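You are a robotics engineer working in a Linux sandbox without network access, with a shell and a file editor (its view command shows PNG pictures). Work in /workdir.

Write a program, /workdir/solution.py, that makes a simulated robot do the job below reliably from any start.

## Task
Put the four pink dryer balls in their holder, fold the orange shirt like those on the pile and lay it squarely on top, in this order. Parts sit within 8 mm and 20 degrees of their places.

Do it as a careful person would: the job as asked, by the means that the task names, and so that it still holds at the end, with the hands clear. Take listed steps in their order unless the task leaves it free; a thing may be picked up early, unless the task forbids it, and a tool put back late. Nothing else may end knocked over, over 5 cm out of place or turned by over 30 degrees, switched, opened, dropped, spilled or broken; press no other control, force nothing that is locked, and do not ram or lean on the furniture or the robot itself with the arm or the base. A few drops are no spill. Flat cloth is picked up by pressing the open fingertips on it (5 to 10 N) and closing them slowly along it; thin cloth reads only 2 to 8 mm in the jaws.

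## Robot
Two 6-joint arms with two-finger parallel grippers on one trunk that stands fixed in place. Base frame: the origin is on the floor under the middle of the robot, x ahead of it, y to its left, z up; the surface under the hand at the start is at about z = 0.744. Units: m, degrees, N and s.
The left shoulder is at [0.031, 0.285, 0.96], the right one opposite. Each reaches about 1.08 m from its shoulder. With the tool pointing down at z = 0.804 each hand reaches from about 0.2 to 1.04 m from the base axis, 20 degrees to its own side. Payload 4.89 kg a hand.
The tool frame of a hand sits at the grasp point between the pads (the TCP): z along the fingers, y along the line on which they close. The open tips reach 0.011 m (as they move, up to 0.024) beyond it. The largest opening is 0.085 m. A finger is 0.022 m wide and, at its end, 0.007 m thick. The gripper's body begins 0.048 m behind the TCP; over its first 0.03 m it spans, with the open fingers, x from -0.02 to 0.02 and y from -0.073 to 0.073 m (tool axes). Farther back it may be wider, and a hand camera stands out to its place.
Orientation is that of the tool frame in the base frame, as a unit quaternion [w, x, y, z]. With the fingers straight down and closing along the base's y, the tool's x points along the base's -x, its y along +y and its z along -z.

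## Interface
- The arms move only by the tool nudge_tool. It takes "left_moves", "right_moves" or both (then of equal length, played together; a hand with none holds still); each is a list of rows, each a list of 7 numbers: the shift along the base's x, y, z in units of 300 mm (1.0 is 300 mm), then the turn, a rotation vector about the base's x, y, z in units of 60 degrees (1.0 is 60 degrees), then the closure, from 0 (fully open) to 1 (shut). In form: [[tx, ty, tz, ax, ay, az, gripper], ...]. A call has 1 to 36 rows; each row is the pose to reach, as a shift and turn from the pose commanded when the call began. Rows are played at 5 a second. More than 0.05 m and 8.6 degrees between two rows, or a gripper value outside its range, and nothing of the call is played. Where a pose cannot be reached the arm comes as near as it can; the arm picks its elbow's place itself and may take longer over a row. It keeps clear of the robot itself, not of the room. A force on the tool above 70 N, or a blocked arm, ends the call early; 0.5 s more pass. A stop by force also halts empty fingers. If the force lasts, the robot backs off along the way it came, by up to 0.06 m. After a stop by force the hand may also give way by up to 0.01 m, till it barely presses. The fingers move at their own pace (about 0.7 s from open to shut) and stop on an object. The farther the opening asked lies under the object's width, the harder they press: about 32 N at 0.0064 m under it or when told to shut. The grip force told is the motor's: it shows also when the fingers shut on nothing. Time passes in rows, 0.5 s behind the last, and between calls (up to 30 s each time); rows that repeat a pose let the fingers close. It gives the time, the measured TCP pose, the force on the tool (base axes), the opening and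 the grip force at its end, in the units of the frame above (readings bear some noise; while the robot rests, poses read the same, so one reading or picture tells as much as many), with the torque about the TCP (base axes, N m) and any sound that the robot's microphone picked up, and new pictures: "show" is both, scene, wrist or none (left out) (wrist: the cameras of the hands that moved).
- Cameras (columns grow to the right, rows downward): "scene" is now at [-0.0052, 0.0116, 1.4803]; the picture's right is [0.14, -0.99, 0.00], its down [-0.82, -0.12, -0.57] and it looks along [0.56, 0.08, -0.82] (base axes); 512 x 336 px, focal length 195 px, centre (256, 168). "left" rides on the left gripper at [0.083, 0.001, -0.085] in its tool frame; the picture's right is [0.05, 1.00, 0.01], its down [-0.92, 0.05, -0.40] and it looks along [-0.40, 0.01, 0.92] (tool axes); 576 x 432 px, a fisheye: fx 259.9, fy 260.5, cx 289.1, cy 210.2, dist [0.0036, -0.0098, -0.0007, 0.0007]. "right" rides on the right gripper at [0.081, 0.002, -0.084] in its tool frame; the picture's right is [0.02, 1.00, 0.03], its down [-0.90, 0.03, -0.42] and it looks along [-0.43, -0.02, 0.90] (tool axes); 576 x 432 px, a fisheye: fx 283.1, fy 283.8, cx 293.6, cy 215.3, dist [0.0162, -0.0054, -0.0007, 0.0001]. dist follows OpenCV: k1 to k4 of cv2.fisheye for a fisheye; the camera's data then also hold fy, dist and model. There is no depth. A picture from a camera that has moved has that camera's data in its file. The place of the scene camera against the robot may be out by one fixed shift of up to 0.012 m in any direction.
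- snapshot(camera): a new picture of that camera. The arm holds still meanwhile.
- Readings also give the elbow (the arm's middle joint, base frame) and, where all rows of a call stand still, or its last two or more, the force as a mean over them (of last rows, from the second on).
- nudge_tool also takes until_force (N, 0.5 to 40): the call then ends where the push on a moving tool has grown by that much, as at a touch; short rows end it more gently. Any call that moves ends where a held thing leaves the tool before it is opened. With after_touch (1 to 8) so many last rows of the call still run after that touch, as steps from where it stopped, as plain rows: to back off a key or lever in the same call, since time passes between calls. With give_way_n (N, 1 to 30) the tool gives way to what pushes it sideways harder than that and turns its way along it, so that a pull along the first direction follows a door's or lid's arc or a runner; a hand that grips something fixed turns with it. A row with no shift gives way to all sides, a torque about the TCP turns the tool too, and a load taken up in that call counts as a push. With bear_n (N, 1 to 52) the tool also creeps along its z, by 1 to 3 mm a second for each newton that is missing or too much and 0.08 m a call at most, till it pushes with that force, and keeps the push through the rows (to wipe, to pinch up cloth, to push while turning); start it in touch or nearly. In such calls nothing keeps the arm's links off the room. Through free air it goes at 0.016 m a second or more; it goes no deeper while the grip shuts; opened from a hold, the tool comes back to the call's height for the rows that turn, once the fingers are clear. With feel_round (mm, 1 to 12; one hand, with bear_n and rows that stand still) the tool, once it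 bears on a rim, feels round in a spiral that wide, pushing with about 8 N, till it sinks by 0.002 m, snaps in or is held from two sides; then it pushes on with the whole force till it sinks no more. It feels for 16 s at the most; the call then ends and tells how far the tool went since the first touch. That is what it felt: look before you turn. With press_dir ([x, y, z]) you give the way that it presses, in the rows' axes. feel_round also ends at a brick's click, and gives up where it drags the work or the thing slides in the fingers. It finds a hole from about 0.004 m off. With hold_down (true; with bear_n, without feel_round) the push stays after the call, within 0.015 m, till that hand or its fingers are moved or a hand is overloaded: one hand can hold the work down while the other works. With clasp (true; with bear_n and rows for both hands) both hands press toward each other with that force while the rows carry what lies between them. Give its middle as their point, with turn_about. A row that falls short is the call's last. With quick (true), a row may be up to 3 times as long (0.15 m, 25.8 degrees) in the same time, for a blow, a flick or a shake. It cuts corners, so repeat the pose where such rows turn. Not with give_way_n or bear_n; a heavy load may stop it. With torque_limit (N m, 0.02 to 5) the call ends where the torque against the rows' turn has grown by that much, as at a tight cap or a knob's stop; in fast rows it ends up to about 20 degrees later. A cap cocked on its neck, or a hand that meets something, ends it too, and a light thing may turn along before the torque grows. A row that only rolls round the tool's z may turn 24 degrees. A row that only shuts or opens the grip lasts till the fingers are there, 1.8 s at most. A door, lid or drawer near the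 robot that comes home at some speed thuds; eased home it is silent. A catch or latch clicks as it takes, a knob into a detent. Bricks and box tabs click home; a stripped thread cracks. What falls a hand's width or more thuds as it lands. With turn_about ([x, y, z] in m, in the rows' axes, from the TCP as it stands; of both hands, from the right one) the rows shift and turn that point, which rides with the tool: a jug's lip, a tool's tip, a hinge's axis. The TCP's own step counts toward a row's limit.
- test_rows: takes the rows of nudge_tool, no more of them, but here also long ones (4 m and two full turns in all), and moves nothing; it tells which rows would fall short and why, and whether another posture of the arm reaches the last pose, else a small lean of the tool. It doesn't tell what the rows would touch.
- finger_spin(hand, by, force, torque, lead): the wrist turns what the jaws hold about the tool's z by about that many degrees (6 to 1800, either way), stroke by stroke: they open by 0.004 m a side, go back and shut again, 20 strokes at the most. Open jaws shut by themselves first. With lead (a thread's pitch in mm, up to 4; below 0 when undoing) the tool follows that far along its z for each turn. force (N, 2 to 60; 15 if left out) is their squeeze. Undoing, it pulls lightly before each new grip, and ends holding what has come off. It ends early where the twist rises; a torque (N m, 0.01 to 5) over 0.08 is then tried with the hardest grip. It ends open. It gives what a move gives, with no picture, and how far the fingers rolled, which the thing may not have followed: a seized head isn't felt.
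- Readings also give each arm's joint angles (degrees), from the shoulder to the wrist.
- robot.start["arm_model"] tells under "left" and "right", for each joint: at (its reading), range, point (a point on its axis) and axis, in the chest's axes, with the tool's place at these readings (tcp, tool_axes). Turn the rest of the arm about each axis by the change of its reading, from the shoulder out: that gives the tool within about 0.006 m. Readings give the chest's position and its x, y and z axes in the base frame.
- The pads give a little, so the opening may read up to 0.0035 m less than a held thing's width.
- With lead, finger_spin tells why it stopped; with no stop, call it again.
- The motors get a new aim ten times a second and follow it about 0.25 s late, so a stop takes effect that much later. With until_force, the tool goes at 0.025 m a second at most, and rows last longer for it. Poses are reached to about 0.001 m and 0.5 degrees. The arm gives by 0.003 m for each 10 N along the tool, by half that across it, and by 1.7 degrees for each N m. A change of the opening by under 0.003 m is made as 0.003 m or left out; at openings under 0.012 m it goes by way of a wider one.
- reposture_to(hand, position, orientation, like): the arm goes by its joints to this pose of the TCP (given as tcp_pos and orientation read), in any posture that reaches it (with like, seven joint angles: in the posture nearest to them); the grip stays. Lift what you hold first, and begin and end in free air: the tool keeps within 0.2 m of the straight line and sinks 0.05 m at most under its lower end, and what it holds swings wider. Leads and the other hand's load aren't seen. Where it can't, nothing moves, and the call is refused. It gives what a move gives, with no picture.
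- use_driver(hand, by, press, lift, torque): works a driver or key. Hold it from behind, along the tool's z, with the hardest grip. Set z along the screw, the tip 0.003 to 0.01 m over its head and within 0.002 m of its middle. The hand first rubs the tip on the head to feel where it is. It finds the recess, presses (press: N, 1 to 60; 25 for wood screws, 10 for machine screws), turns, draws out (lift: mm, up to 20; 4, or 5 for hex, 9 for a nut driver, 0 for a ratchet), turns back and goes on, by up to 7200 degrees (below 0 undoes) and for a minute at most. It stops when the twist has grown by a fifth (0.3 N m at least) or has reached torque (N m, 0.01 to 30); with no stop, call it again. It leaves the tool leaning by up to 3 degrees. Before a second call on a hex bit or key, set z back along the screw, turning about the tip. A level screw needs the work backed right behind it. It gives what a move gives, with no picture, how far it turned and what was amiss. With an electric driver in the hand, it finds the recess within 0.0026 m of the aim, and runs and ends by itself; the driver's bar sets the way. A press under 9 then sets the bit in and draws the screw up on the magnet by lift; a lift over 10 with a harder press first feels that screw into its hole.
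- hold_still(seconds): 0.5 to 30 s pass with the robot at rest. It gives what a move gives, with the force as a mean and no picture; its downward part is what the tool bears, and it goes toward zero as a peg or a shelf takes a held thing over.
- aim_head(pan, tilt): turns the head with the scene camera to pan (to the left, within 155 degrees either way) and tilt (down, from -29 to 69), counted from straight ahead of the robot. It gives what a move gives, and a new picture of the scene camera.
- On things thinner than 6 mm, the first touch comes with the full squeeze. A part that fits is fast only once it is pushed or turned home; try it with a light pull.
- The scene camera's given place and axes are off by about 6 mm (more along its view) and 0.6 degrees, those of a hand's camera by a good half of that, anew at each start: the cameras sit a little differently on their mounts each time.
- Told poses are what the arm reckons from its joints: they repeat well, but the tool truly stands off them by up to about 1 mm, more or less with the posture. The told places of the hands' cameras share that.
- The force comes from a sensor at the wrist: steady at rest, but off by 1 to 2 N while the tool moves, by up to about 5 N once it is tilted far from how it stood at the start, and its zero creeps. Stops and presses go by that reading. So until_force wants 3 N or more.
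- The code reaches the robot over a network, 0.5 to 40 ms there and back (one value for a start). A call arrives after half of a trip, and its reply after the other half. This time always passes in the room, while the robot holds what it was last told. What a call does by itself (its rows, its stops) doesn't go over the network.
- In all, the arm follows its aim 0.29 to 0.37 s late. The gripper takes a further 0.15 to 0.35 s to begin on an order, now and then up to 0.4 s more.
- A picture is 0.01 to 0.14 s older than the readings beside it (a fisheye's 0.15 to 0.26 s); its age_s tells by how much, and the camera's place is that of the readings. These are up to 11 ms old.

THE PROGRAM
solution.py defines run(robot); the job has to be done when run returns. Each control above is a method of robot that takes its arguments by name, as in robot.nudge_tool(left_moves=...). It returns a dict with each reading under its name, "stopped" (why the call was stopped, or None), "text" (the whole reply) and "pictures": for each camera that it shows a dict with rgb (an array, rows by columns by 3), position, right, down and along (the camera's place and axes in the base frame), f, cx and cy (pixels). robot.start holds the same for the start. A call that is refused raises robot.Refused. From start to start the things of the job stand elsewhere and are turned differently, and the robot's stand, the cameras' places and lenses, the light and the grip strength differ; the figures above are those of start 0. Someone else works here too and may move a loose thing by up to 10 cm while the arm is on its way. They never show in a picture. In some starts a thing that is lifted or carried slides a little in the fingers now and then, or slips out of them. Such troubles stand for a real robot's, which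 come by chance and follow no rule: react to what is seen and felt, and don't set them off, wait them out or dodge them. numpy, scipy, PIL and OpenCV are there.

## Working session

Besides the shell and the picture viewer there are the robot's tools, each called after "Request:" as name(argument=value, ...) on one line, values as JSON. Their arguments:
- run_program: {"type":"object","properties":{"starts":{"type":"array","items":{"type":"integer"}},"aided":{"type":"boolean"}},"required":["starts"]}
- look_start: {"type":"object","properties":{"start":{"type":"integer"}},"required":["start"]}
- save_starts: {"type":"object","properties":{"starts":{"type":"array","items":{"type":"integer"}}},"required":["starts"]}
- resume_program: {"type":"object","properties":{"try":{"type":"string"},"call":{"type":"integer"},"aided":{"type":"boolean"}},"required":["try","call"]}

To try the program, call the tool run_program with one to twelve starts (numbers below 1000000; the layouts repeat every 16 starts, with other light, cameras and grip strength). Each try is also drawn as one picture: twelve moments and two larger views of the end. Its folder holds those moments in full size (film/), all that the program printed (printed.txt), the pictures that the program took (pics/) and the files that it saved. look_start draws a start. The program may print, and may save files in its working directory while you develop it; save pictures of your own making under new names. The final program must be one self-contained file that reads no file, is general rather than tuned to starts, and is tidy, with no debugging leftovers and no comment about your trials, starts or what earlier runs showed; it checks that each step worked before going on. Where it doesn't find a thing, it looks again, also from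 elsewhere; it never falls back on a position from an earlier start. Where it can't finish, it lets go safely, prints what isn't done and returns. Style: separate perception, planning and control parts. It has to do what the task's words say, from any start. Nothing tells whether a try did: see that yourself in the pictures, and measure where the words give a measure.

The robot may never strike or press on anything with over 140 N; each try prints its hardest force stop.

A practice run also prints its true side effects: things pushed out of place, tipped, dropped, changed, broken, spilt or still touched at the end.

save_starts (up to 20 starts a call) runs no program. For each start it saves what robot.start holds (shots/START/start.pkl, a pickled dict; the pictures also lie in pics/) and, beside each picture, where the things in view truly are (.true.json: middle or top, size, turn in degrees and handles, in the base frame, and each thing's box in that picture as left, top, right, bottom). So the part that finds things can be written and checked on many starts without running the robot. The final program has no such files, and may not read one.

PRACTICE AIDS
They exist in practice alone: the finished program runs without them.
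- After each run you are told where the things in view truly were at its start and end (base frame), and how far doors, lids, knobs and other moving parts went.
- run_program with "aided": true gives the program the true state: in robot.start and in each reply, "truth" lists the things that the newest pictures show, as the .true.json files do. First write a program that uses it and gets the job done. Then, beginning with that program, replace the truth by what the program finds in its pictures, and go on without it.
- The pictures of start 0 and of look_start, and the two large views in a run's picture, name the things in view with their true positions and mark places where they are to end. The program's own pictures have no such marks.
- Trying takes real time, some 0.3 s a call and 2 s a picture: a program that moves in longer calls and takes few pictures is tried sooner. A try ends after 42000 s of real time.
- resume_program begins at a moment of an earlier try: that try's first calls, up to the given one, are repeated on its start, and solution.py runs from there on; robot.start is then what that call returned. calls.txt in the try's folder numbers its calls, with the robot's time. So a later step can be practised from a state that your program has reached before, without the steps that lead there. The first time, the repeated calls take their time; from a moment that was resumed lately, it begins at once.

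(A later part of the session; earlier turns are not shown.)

View /workdir/pics/m.png

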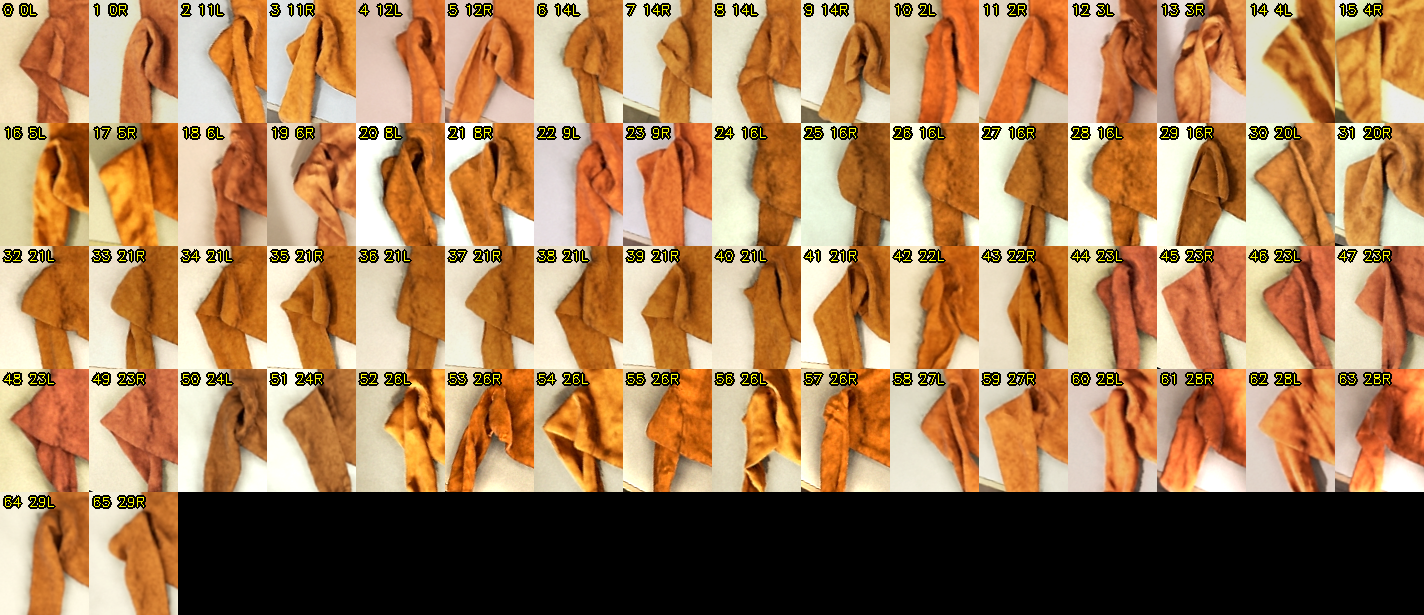

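```bash
cd /workdir/dev; ls; wc -l src/*.py; cat build.py; ls /workdir/runs | tail -30
```

```text
base0.py
build.py
c1.py
c2.pkl
c2.py
c3.py
c4.py
c5.py
c6.py
c7.py
c8.py
cam0.py
debug.py
ed.py
ends.py
ev.sh
exp
fin.py
lay.py
lib.py
mock.py
mont.py
necks.pkl
necks.py
sheet.py
sl.pkl
sl.py
src
src_011
src_012
stages.py
t1.py
t10.py
t11.py
t12.py
t13.py
t2.py
t3.py
t4.py
t5.py
t6.py
t7.py
t8.py
t9.py
tops.py
util.py
zoom.py
  132 src/00_head.py
  237 src/10_percept.py
  212 src/12_percept_shirt.py
  136 src/20_plan.py
  334 src/22_plan_shirt.py
  144 src/30_control.py
  278 src/40_job.py
  427 src/45_shirt.py
   35 src/50_run.py
 1935 total
import glob,sys,os
os.chdir('/workdir/dev')
def lib(): return ''.join(open(f).read() for f in sorted(glob.glob('src/*.py')))
if __name__=='__main__':
    s=lib(); open('lib.py','w').write(s)
    if len(sys.argv)>1:
        if sys.argv[1]=='final': s=s.rstrip()+'\n'
        else:
            import time; s+=f'\n_DEADLINE={time.time()+60*float(os.environ.get("MIN",60))}\n'+open('debug.py').read()
            for a in sys.argv[1:]:
                if a!='dbg': s+='\n'+open(f'exp/{a}.py').read()
        compile(s,'s','exec'); open('../solution.py','w').write(s)
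009_start8
010_start8
011_start0
011_start1
011_start11
011_start12
011_start14
011_start2
011_start3
011_start4
011_start5
011_start6
011_start8
011_start9
012_start16
012_start17
012_start20
012_start21
012_start22
012_start23
012_start24
012_start26
012_start27
012_start28
012_start29
012_start31
013_start0
013_start2
013_start3
013_start6
```

```bash
cd /workdir/dev; cat src/00_head.py src/10_percept.py
```

```text
"""Put four dryer balls in their holder, then unfold, fold and stack a toddler shirt.

The file has five parts: geometry, perception, planning, control and the job itself.
Lengths are in metres, angles in degrees, places in the robot's base frame.
"""
import re
from collections import namedtuple
from itertools import islice, product

import cv2
import numpy as np
from scipy.ndimage import map_coordinates
from scipy.optimize import least_squares
from scipy.spatial.distance import cdist
from scipy.spatial.transform import Rotation

HANDS = ("left", "right")
SIDE = {"left": 1.0, "right": -1.0}
OTHER = {"left": "right", "right": "left"}
NOMINAL_TABLE_Z = 0.744
FULL_GAP = 0.085
FINGER_WIDTH = 0.022
FINGER_THICKNESS = 0.007
UP = np.array([0.0, 0.0, 1.0])


class Stuck(Exception):
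    """A step of the job cannot be completed."""


class Setback(Stuck):
    """A step with the shirt went wrong in a way that a new attempt can mend."""


# ======================================================================================
# Geometry
# ======================================================================================

Pose = namedtuple("Pose", "pos rot gap", defaults=(None, None, None))
Box = namedtuple("Box", "centre size yaw")


def unit(vector):
    vector = np.asarray(vector, float)
    return vector / (np.linalg.norm(vector) + 1e-12)


def distance(a, b):
    return float(np.linalg.norm(np.asarray(a, float) - b))


def heading(yaw):
    return np.array([np.cos(np.radians(yaw)), np.sin(np.radians(yaw))])


def yaw_of(vector):
    return float(np.degrees(np.arctan2(vector[1], vector[0])))


def wrap(angle, period=360.0):
    return (angle + period / 2) % period - period / 2


def left_of(vector):
    return np.array([-vector[1], vector[0]])


def mirrored(half):
    """A symmetric outline from the corners of its one half."""
    half = np.array(half, float)
    return np.vstack([half, half[::-1] * [-1, 1]])


def along(corners, step):
    """Evenly spread places on the line through some corners."""
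    corners = np.asarray(corners, float)
    return np.vstack([np.linspace(a, b, int(distance(a, b) / step) + 1, endpoint=False)
                      for a, b in zip(corners, corners[1:])] + [corners[-1:]])


def at(point, z):
    return np.array([point[0], point[1], z], float)


def turn(axis, angle):
    return cv2.Rodrigues(unit(axis) * np.radians(angle))[0]


def turn_between(start, end):
    """Rotation vector, in degrees and base axes, that takes one orientation to another."""
    return Rotation.from_matrix(end @ start.T).as_rotvec(degrees=True)


def tool_axes(yaw, lean=0.0, roll=0.0):
    """Fingers down and closing across `yaw`, the camera on the side away from `yaw`.

    `lean` swings the fingertips toward `yaw`, `roll` swings them to the left of it.
    """
    return (turn(UP, yaw) @ turn([1, 0, 0], roll) @ turn([0, 1, 0], -lean)
            @ np.diag([-1.0, 1.0, -1.0]))


class Frame(namedtuple("Frame", "origin yaw scale", defaults=(1.0,))):
    """Level axes: u runs to the left of `yaw`, v along it."""

    @property
    def axes(self):
        return np.array([left_of(heading(self.yaw)), heading(self.yaw)])

    def to_base(self, points):
        return self.origin + self.scale * np.asarray(points, float) @ self.axes

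    def to_local(self, places):
        return (np.asarray(places, float)[..., :2] - self.origin) @ self.axes.T / self.scale


def box_distance(box, places):
    """Distance of places from a box's footprint, negative inside."""
    beyond = np.abs(Frame(box.centre, box.yaw).to_local(places))[..., ::-1] - box.size / 2
    return np.linalg.norm(np.maximum(beyond, 0), axis=-1) + np.minimum(beyond.max(-1), 0)


def edge_middle(box, end):
    """The middle of the edge that a box's yaw points to (end 1) or away from (end -1)."""
    return box.centre + end * box.size[0] / 2 * heading(box.yaw)


def tip_reach(gap):
    """How far the fingertips stand beyond the TCP; they swing forward as they close."""
    return float(np.sqrt(0.057 ** 2 - (gap / 2 - 0.005) ** 2)) - 0.0325


# ======================================================================================
# Perception
# ======================================================================================

# hue from, hue to, least saturation, least value
COLOURS = {
    "pink": (295, 356, 0.33, 0.10),
    "teal": (150, 200, 0.42, 0.05),
    "orange": (0, 48, 0.42, 0.07),
    "green": (70, 150, 0.25, 0.08),
}
BALL_RADIUS = 0.025
HOLDER_HEIGHT = 0.026
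PILE_HEIGHT = 0.072


class Grid:
    """A square, level raster of the table: columns run along x and rows along y."""

    def __init__(self, centre, half, cell):
        self.cell = cell
        self.count = int(round(2 * half / cell))
        self.origin = np.asarray(centre[:2], float) - half

    def places(self):
        steps = np.arange(self.count)
        return self.to_base(np.stack(np.meshgrid(steps, steps), -1))

    def to_base(self, cells):
        return self.origin + np.asarray(cells, float) * self.cell

    def to_cells(self, places):
        return (np.asarray(places, float) - self.origin) / self.cell

    def sample(self, image, places):
        cells = np.clip(np.round(self.to_cells(places)).astype(int), 0, self.count - 1)
        return image[cells[..., 1], cells[..., 0]]

    def disc(self, diameter):
        size = int(diameter / self.cell) | 1
        return cv2.getStructuringElement(cv2.MORPH_ELLIPSE, (size, size))


class View:
    """One picture with its camera model."""

    def __init__(self, picture):
        self.rgb = np.ascontiguousarray(picture["rgb"], np.uint8)
        self.pos = np.array(picture["position"], float)
        self.axes = np.array([picture["right"], picture["down"], picture["along"]], float)
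        self.focal = np.array([picture["f"], picture.get("fy", picture["f"])], float)
        self.middle = np.array([picture["cx"], picture["cy"]], float)
        self.fisheye = picture.get("model") == "fisheye"
        self.dist = np.array(picture["dist"], float) if self.fisheye else None
        self.hsv = cv2.cvtColor(self._balanced(), cv2.COLOR_RGB2HSV)

    def _balanced(self):
        """The picture with its colour cast removed; pale, bright surfaces count as white."""
        image = cv2.GaussianBlur(self.rgb, (0, 0), 0.7).astype(np.float32) / 255
        pixels = image[::4, ::4].reshape(-1, 3)
        top = pixels.max(1)
        pale = pixels[(top > 0.5 * np.percentile(top, 95)) & (pixels.min(1) > 0.58 * top)]
        if len(pale) > 200:
            cast = np.median(pale / pale.mean(1, keepdims=True), axis=0)
            image = image / cast.astype(np.float32)
        return image

    def _bend(self, angle):
        k, square = self.dist, angle * angle
        return angle * (1 + square * (k[0] + square * (k[1] + square * (k[2] + square * k[3]))))

    def project(self, points):
        local = (np.asarray(points, float) - self.pos) @ self.axes.T
        if self.fisheye:
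            radius = np.hypot(local[..., 0], local[..., 1]) + 1e-12
            scale = self._bend(np.minimum(np.arctan2(radius, local[..., 2]), 1.6)) / radius
        else:
            scale = 1 / np.maximum(local[..., 2], 1e-3)
        return local[..., :2] * scale[..., None] * self.focal + self.middle

    def rays(self, pixels):
        plane = (np.asarray(pixels, float) - self.middle) / self.focal
        radius = np.linalg.norm(plane, axis=-1) + 1e-12
        angle = radius if self.fisheye else np.arctan(radius)
        if self.fisheye:
            for _ in range(6):
                angle = angle + radius - self._bend(angle)
        across = plane * (np.sin(angle) / radius)[..., None]
        return np.concatenate([across, np.cos(angle)[..., None]], -1) @ self.axes

    def colour(self, name):
        low, high, saturation, value = COLOURS[name]
        hue, sat, val = cv2.split(self.hsv)
        found = (hue >= low) & (hue <= high) & (sat >= saturation) & (val >= value)
        if name == "orange":
            found |= (self.rgb[..., 0] > 248) & (hue > 15) & (hue < 66) & (sat > 0.22)
        return found.astype(np.float32)

    def from_above(self, image, grid, z):
        """`image` as it falls on the level plane at height z."""
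        places = grid.places()
        pixels = self.project(np.dstack([places, np.full(places.shape[:2], z)]))
        return cv2.remap(image, pixels.astype(np.float32), None, cv2.INTER_LINEAR)


def outlines(mask):
    """Outer outlines of a mask's blobs, the largest first."""
    found, _ = cv2.findContours(mask.astype(np.uint8), cv2.RETR_EXTERNAL, cv2.CHAIN_APPROX_NONE)
    return sorted(found, key=cv2.contourArea, reverse=True)


def find_balls(view, grid, table_z):
    """Middles of the pink balls."""
    mask = view.from_above(view.colour("pink"), grid, table_z + BALL_RADIUS)
    disc = grid.disc(1.7 * BALL_RADIUS).astype(np.float32)
    filled = cv2.filter2D(mask, -1, disc / disc.sum())
    score = cv2.GaussianBlur(filled, (0, 0), 0.005 / grid.cell)
    places, balls = grid.places(), []
    while score.max() > 0.45 and len(balls) < 8:
        peak = places[np.unravel_index(score.argmax(), score.shape)]
        away = np.linalg.norm(places - peak, axis=-1)
        weight = mask * (away < 1.15 * BALL_RADIUS)
        balls.append((places * weight[..., None]).sum((0, 1)) / weight.sum())
        score[away < 1.6 * BALL_RADIUS] = 0
    return balls


def find_block(view, grid, silhouette, levels, sides):
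    """Footprint of an upright, square block: what its silhouette covers on all `levels`."""
    silhouette = cv2.medianBlur(silhouette, 3)
    footprint = np.ones((grid.count, grid.count), np.uint8)
    for z in levels:
        mask = (view.from_above(silhouette, grid, z) > 0.5).astype(np.uint8)
        mask = cv2.morphologyEx(mask, cv2.MORPH_CLOSE, grid.disc(0.012))
        hulls = np.zeros_like(mask)
        for outline in outlines(mask)[:6]:
            cv2.fillConvexPoly(hulls, cv2.convexHull(outline), 1)
        footprint &= hulls
    for outline in outlines(footprint):
        centre, size, yaw = cv2.minAreaRect(outline)
        full = cv2.contourArea(outline) > 0.8 * size[0] * size[1]
        size = (np.array(size) + 0.5) * grid.cell
        if full and sides[0] < size.min() and size.max() < min(sides[1], 1.25 * size.min()):
            return Box(grid.to_base(centre), size, yaw)
    return None


def find_holder(view, grid, table_z):
    """The teal holder; the deep shade round balls in its cells belongs to it."""
    teal = view.colour("teal")
    _, labels = cv2.connectedComponents(((view.hsv[..., 2] < 0.16) & (teal == 0)).astype(np.uint8))
    fingers = np.isin(labels, np.append(labels[-1], 0))
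    shade = cv2.dilate(cv2.medianBlur(teal, 3), np.ones((25, 25))) * ~fingers
    return find_block(view, grid, np.maximum(teal, shade), (table_z + 0.002, table_z + HOLDER_HEIGHT),
                      (0.095, 0.16))


def find_pile(view, grid, table_z):
    """The top shirt of the pile."""
    levels = (table_z + PILE_HEIGHT - 0.016, table_z + PILE_HEIGHT - 0.004)
    return find_block(view, grid, view.colour("green"), levels, (0.14, 0.24))


class Table:
    """The table's top: a corner at its near left, its height and the way it is turned."""

    LENGTH = 1.38
    DEPTH = 0.72

    def __init__(self, corner, yaw, z):
        self.corner, self.yaw, self.z = corner, yaw, z
        self.inward = heading(yaw)
        self.rightward = -left_of(self.inward)

    def depth_of(self, places):
        return (np.asarray(places)[..., :2] - self.corner) @ self.inward

    def margin(self, places):
        """How far places lie inside the top's edges."""
        deep = self.depth_of(places)
        along = (np.asarray(places)[..., :2] - self.corner) @ self.rightward
        return np.minimum(np.minimum(deep, self.DEPTH - deep), np.minimum(along, self.LENGTH - along))


def find_table(views, table_z, things):
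    """The near and left edges: the strongest dark-to-bright lines outside the things on it."""
    grid = Grid(np.mean(things, axis=0), 1.1, 0.004)
    slopes = np.zeros((grid.count, grid.count, 2), np.float32)
    for view in views:
        plain = view.from_above(view.rgb.min(2).astype(np.float32), grid, table_z)
        light = cv2.GaussianBlur(np.log(plain + 25), (0, 0), 1.0)
        slope = np.dstack([cv2.Sobel(light, cv2.CV_32F, 1, 0), cv2.Sobel(light, cv2.CV_32F, 0, 1)])
        slopes += slope / np.maximum(np.linalg.norm(slope, axis=-1, keepdims=True), 1.2)

    def strongest(anchor, inward, offsets, span):
        places = anchor + offsets[:, None, None] * inward + span[None, :, None] * left_of(inward)
        slope = grid.sample(slopes, places)
        score = np.maximum(slope @ inward - 3 * np.abs(slope @ left_of(inward)), 0).mean(1)
        return score.max(), anchor + offsets[score.argmax()] * inward

    middle, near = np.mean(things, axis=0), []
    for yaw in np.arange(-45, 45.1, 0.5):
        first = ((things - middle) @ heading(yaw)).min()
        near.append((*strongest(middle, heading(yaw), first - np.arange(0.02, 0.4, 0.004),
                                np.arange(-0.5, 0.7, 0.015)), yaw))
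    near_score, on_near, yaw = max(near, key=lambda line: line[0])
    rightward = -left_of(heading(yaw))
    first = ((things - middle) @ rightward).min()
    left_score, corner = strongest(on_near, rightward, first - np.arange(0.1, 0.65, 0.004),
                                   np.arange(0.02, 0.6, 0.01))
    return Table(corner, yaw, table_z) if min(near_score, left_score) > 0.15 else None


def find_heap(view, grid, table_z):
    """Middle of the orange shirt, however it lies."""
    bright = view.colour("orange") * (view.hsv[..., 1] > 0.58) * (view.hsv[..., 2] > 0.3)
    mask = (view.from_above(bright, grid, table_z + 0.03) > 0.5).astype(np.uint8)
    mask = cv2.morphologyEx(mask, cv2.MORPH_CLOSE, grid.disc(0.02))
    mask = cv2.morphologyEx(mask, cv2.MORPH_OPEN, grid.disc(0.06))
    pale = view.from_above((view.hsv[..., 1] < 0.3).astype(np.float32), grid, table_z + 0.03)
    for outline in outlines(mask):
        blob = cv2.drawContours(np.zeros_like(mask), [outline], -1, 1, -1)
        around = cv2.dilate(blob, grid.disc(0.1)) > cv2.dilate(blob, grid.disc(0.04))
        if 0.01 < blob.sum() * grid.cell ** 2 < 0.2 and pale[around].mean() > 0.55:
            return grid.places()[blob > 0].mean(0)
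    return None


def holder_in_place(view, holder, table_z):
    """Whether the part of the holder that a close view shows lies where it is expected."""
    grid = Grid(holder.centre, 0.2, 0.002)
    seen = grid.places()[view.from_above(view.colour("teal"), grid, table_z + HOLDER_HEIGHT) > 0.5]
    foot = view.pos[:2] + (seen - view.pos[:2]) * (view.pos[2] - table_z) / (view.pos[2] - table_z - HOLDER_HEIGHT)
    outside = np.minimum(box_distance(holder, seen), box_distance(holder, foot))
    return len(seen) > 300 and np.mean(outside > 0.008) < 0.04
```

```bash
cd /workdir/dev; cat src/12_percept_shirt.py
```

```text
# The shirt's own axes: u runs across it from its middle, v from the armpits toward the hem.
NECK_POINT = np.array([0.048, -0.177])
CUFF = np.array([0.395, -0.04])
ARMPIT = np.array([0.157, 0.0])
WAIST = np.array([0.135, 0.105])
HEM_CORNER = np.array([0.123, 0.195])


class Silhouette:
    """A shirt as it lies on the table, seen from above, with its outline at height z."""

    def __init__(self, view, table, centre, z, colour="orange"):
        self.view, self.table = view, table
        self.grid = grid = Grid(centre, 0.55, 0.002)
        cloth = view.from_above(view.colour(colour), grid, z) > 0.5
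        mask = (cloth & (table.margin(grid.places()) > 0.003)).astype(np.uint8)
        found = outlines(cv2.morphologyEx(mask, cv2.MORPH_OPEN, grid.disc(0.006)))
        self.mask = cv2.drawContours(np.zeros_like(mask), found[:1], -1, 1, -1)
        self.area = self.mask.sum() * grid.cell ** 2
        self.places = grid.places()[self.mask > 0]
        self.outline = grid.to_base(found[0][:, 0]) if found else np.zeros((0, 2))
        inside = cv2.distanceTransform(self.mask, cv2.DIST_L2, 5)
        outside = cv2.distanceTransform(1 - self.mask, cv2.DIST_L2, 5)
        self.depths = (inside - outside - (self.mask - 0.5)) * grid.cell

    def depth(self, places):
        """How far places lie inside the outline."""
        cells = self.grid.to_cells(np.atleast_2d(places))
        return map_coordinates(self.depths, [cells[..., 1], cells[..., 0]], order=1, mode="nearest")

    def outermost(self, way, inset, near=None, radius=np.inf):
        """The place farthest along `way` of those that lie `inset` inside the outline."""
        places = self.places[self.depth(self.places) >= inset]
        merit = places @ unit(way)
        if near is not None:
            merit -= 10 * np.maximum(np.linalg.norm(places - near, axis=1) - radius, 0)
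        return places[merit > merit.max() - 0.002].mean(0)

    def fit(self, edges, frame):
        """Adjust `frame` till `edges` lie on the outline; also tells the share of them that does."""
        def misses(state):
            return np.append(self.depth(Frame(state[:2], *state[2:]).to_base(edges)), 0.06 * (state[3] - 1))

        found = least_squares(misses, [*frame.origin, frame.yaw, frame.scale], loss="cauchy",
                              f_scale=0.005, x_scale=[0.01, 0.01, 4.0, 0.05])
        return Frame(found.x[:2], wrap(found.x[2]), found.x[3]), np.mean(np.abs(found.fun) < 0.01)

    def rectangle(self, yaw):
        """The rectangle that follows most of the outline, its first side roughly along `yaw`."""
        frame = Frame(self.places.mean(0), yaw + wrap(cv2.minAreaRect(self.outline.astype(np.float32))[2] - yaw, 90))
        size = np.sqrt(12) * frame.to_local(self.places).std(0)[::-1]
        found = least_squares(lambda state: box_distance(Box(state[:2], state[2:4], state[4]), self.outline),
                              [*frame.origin, *size, frame.yaw], loss="soft_l1", f_scale=0.004,
                              x_scale=[0.01, 0.01, 0.01, 0.01, 4.0]).x
        return Box(found[:2], found[2:4] + self.grid.cell, found[4])

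    def span(self, frame, v_from, v_to):
        """How far the outline reaches to the left and to the right between two lines across it."""
        local = frame.to_local(self.outline)
        across = local[(local[:, 1] > v_from) & (local[:, 1] < v_to), 0]
        if not len(across):
            raise Setback("the shirt is not where it was laid")
        return {"left": across.max(), "right": across.min()}

    def far_end(self, anchor, among=True):
        """A place just inside the end that is farthest from `anchor`, and the way inward."""
        away = np.linalg.norm(self.places - anchor, axis=1) * among
        end = self.places[away.argmax()]
        near_end = np.linalg.norm(self.places - end, axis=1) < 0.08
        tip = self.places[near_end & (away > away.max() - 0.04)].mean(0)
        inner = self.places[np.linalg.norm(self.places - tip, axis=1) < 0.07].mean(0)
        return tip, yaw_of(inner - tip)


def find_hem(shape, yaw):
    """The shirt's axes, by a hem that lies roughly toward `yaw`; None if there is no such hem."""
    edges = along(mirrored([WAIST, HEM_CORNER]), 0.01)
    guesses = []
    for index in range(0, len(shape.outline) if shape.area > 0.02 else 0, 4):
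        facing = yaw_of(left_of(shape.outline[index] - shape.outline[index - 70]))
        if abs(wrap(facing - yaw)) < 50:
            guesses.append(Frame(shape.outline[index - 35] - HEM_CORNER[1] * heading(facing), facing))
    guesses.sort(key=lambda frame: np.minimum(np.abs(shape.depth(frame.to_base(edges))), 0.025).sum())
    fits = [shape.fit(edges, frame) for frame in guesses[:3]]
    fits = [(share, frame) for frame, share in fits if share > 0.75 and 0.85 < frame.scale < 1.12]
    return max(fits, key=lambda fit: fit[0])[1] if fits else None


def hem_lies_free(shape, frame):
    """Whether both corners of the hem stand out of the outline, with bare table beside them."""
    corners = mirrored([HEM_CORNER])
    return shape.depth(frame.to_base(corners)).min() > -0.025 and shape.depth(
        frame.to_base(corners * [1.35, 0.9])).max() < -0.015


def find_neck(shape, frame):
    """The middle between the collar's two points; None unless both stand out of the outline."""
    us, vs = np.arange(-0.11, 0.11, 0.002), np.arange(-0.1, -0.22, -0.0005)
    inside = shape.depth(frame.to_base(np.stack(np.meshgrid(us, vs), -1))) > 0
    top = vs[inside.cumprod(0).sum(0) - 1]
    prominence = (np.roll(top, 9) + np.roll(top, -9)) / 2 - top
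    pairs = [(a, a + span) for span in range(38, 55) for a in range(9, len(us) - 9 - span)
             if abs(top[a] - top[a + span]) < 0.025 and 0.002 < top[a + span // 2] - top[[a, a + span]].mean() < 0.02]
    pair = list(max(pairs, key=lambda ends: prominence[list(ends)].min(), default=()))
    if not pair or prominence[pair].min() < 0.003:
        return None
    return frame.to_base([us[pair].mean(), top[pair].mean()])


def find_body(shape, yaw):
    """The shirt's axes by hem and collar; None unless it lies out flat between them."""
    hem = find_hem(shape, yaw)
    top = hem and find_neck(shape, hem)
    if top is None:
        return None
    bottom = hem.to_base([0, HEM_CORNER[1]])
    scale = distance(top, bottom) / (HEM_CORNER[1] - NECK_POINT[1])
    frame = Frame(bottom + scale * HEM_CORNER[1] * unit(top - bottom), yaw_of(bottom - top), scale)
    return frame if scale > 0.93 and abs(wrap(frame.yaw - hem.yaw)) < 9 else None


def find_hem_corner(shape, frame, side, inset):
    return shape.outermost([side, 1] @ frame.axes, inset, frame.to_base(HEM_CORNER * [side, 1]), 0.06)


def find_body_hold(shape, room, bearing):
    """A place on the shirt's body toward `bearing`, away from other things; None if there is none."""
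    offsets = shape.places - shape.places.mean(0)
    usable = (shape.depth(shape.places) > 0.018) & (room(shape.places) > 0.07)
    merit = offsets @ heading(bearing) - 3 * np.maximum(np.linalg.norm(offsets, axis=1) - 0.13, 0)
    return shape.places[usable][merit[usable].argmax()] if usable.any() else None


def find_cuff(shape, frame, side):
    """A place just inside the end of a sleeve, and the way inward from it."""
    return shape.far_end(frame.to_base([0, 0.1]), side * frame.to_local(shape.places)[:, 0] > 0.03)


def sleeve_spread(shape, frame, side):
    """Whether a sleeve lies out to its side up to the cuff."""
    cuff = find_cuff(shape, frame, side)[0]
    reach, v = frame.to_local(cuff) * [side, 1]
    return (reach > CUFF[0] - 0.06 or shape.table.margin(cuff) < 0.035) and abs(v - CUFF[1]) < 0.06


def find_sleeve_end(shape, frame, side):
    """A place to pinch near the outer end of a spread sleeve, short of a cuff that lies bent."""
    local = frame.to_local(shape.places[shape.table.margin(shape.places) > 0.01]) * [side, 1]
    u = local[:, 0].max() - 0.032
    across = local[np.abs(local[:, 0] - u) < 0.003, 1]
    return frame.to_base([side * u, max(across.mean(), across.max() - 0.025)])


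def find_collar(view, z, middle, yaw):
    """How clearly a front collar's dark U shows inside an edge that faces `yaw`, and where."""
    light = np.log(cv2.GaussianBlur(view.rgb.astype(np.float32).sum(2), (0, 0), 0.7) + 20)
    angles = np.radians(np.arange(-55, 56, 5))
    depths = np.array([0.04, 0.043, 0.046, 0.052, 0.055, 0.058])[:, None]
    arcs = np.dstack([(depths + 0.007) * np.sin(angles), -depths * np.cos(angles)])
    options = []
    for place in Frame(middle, yaw).to_base(Grid((0.0, -0.008), 0.024, 0.003).places().reshape(-1, 2)):
        places = Frame(place, yaw).to_base(arcs)
        pixels = view.project(np.dstack([places, np.full(places.shape[:2], z)]))
        rings = cv2.remap(light, pixels.astype(np.float32), None, cv2.INTER_LINEAR)
        options.append((np.percentile(rings[3:].mean(0) - rings[:3].mean(0), 30), place))
    return max(options, key=lambda option: option[0])


def shows_front(view, table, frame):
    return False


def fold_flaw(shape, packet, pile):
    """What keeps the folded shirt from being like those on the pile; None if nothing does."""
    if np.abs(packet.size - pile.size).max() > 0.024:
        return "the folded shirt is not of the size of those on the pile"
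    if np.percentile(box_distance(packet, shape.outline), 99) > 0.014:
        return "something sticks out of the folded shirt"
    return None


def stack_flaw(shape, packet, pile):
    """What keeps the shirt from lying neatly on the pile; None if nothing does."""
    beyond = np.abs(Frame(pile.centre, pile.yaw).to_local(packet.centre))[::-1] + np.abs(packet.size - pile.size) / 2
    if beyond.max() > 0.022 or abs(wrap(packet.yaw - pile.yaw)) > 10:
        return "the shirt does not lie squarely on the pile"
    return fold_flaw(shape, packet, pile)


def find_top_shirt(view, table, near):
    """The pile's top shirt in a view from above, its yaw toward its collar; None if it isn't clear."""
    shape = Silhouette(view, table, near, table.z + PILE_HEIGHT - 0.012, "green")
    if not 0.02 < shape.area < 0.05:
        return None
    box = shape.rectangle(0.0)
    turned = [Box(box.centre, np.roll(box.size, k), wrap(box.yaw + 90 * k)) for k in range(4)]
    contrasts = [find_collar(view, table.z + PILE_HEIGHT, edge_middle(box, 1), box.yaw)[0] for box in turned]
    second, first = np.sort(contrasts)[-2:]
    return turned[np.argmax(contrasts)] if first > second + 0.04 else None


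def hanging_length(view, hand_pos):
    """How far the shirt hangs below a hand, judged on the upright plane through that hand."""
    across = at(left_of(unit(hand_pos[:2] - view.pos[:2])), 0)
    drops, sides = np.arange(0, 0.9, 0.004), np.arange(-0.16, 0.16, 0.004)
    pixels = view.project(hand_pos - drops[:, None, None] * UP + sides[None, :, None] * across)
    mask = cv2.remap(view.colour("orange"), pixels.astype(np.float32), None, cv2.INTER_LINEAR) > 0.5
    mask = cv2.morphologyEx(mask.astype(np.uint8), cv2.MORPH_OPEN, np.ones((4, 4)))
    found = outlines(mask)
    return drops[found[0][:, 0, 1].max()] if found else 0.0
```

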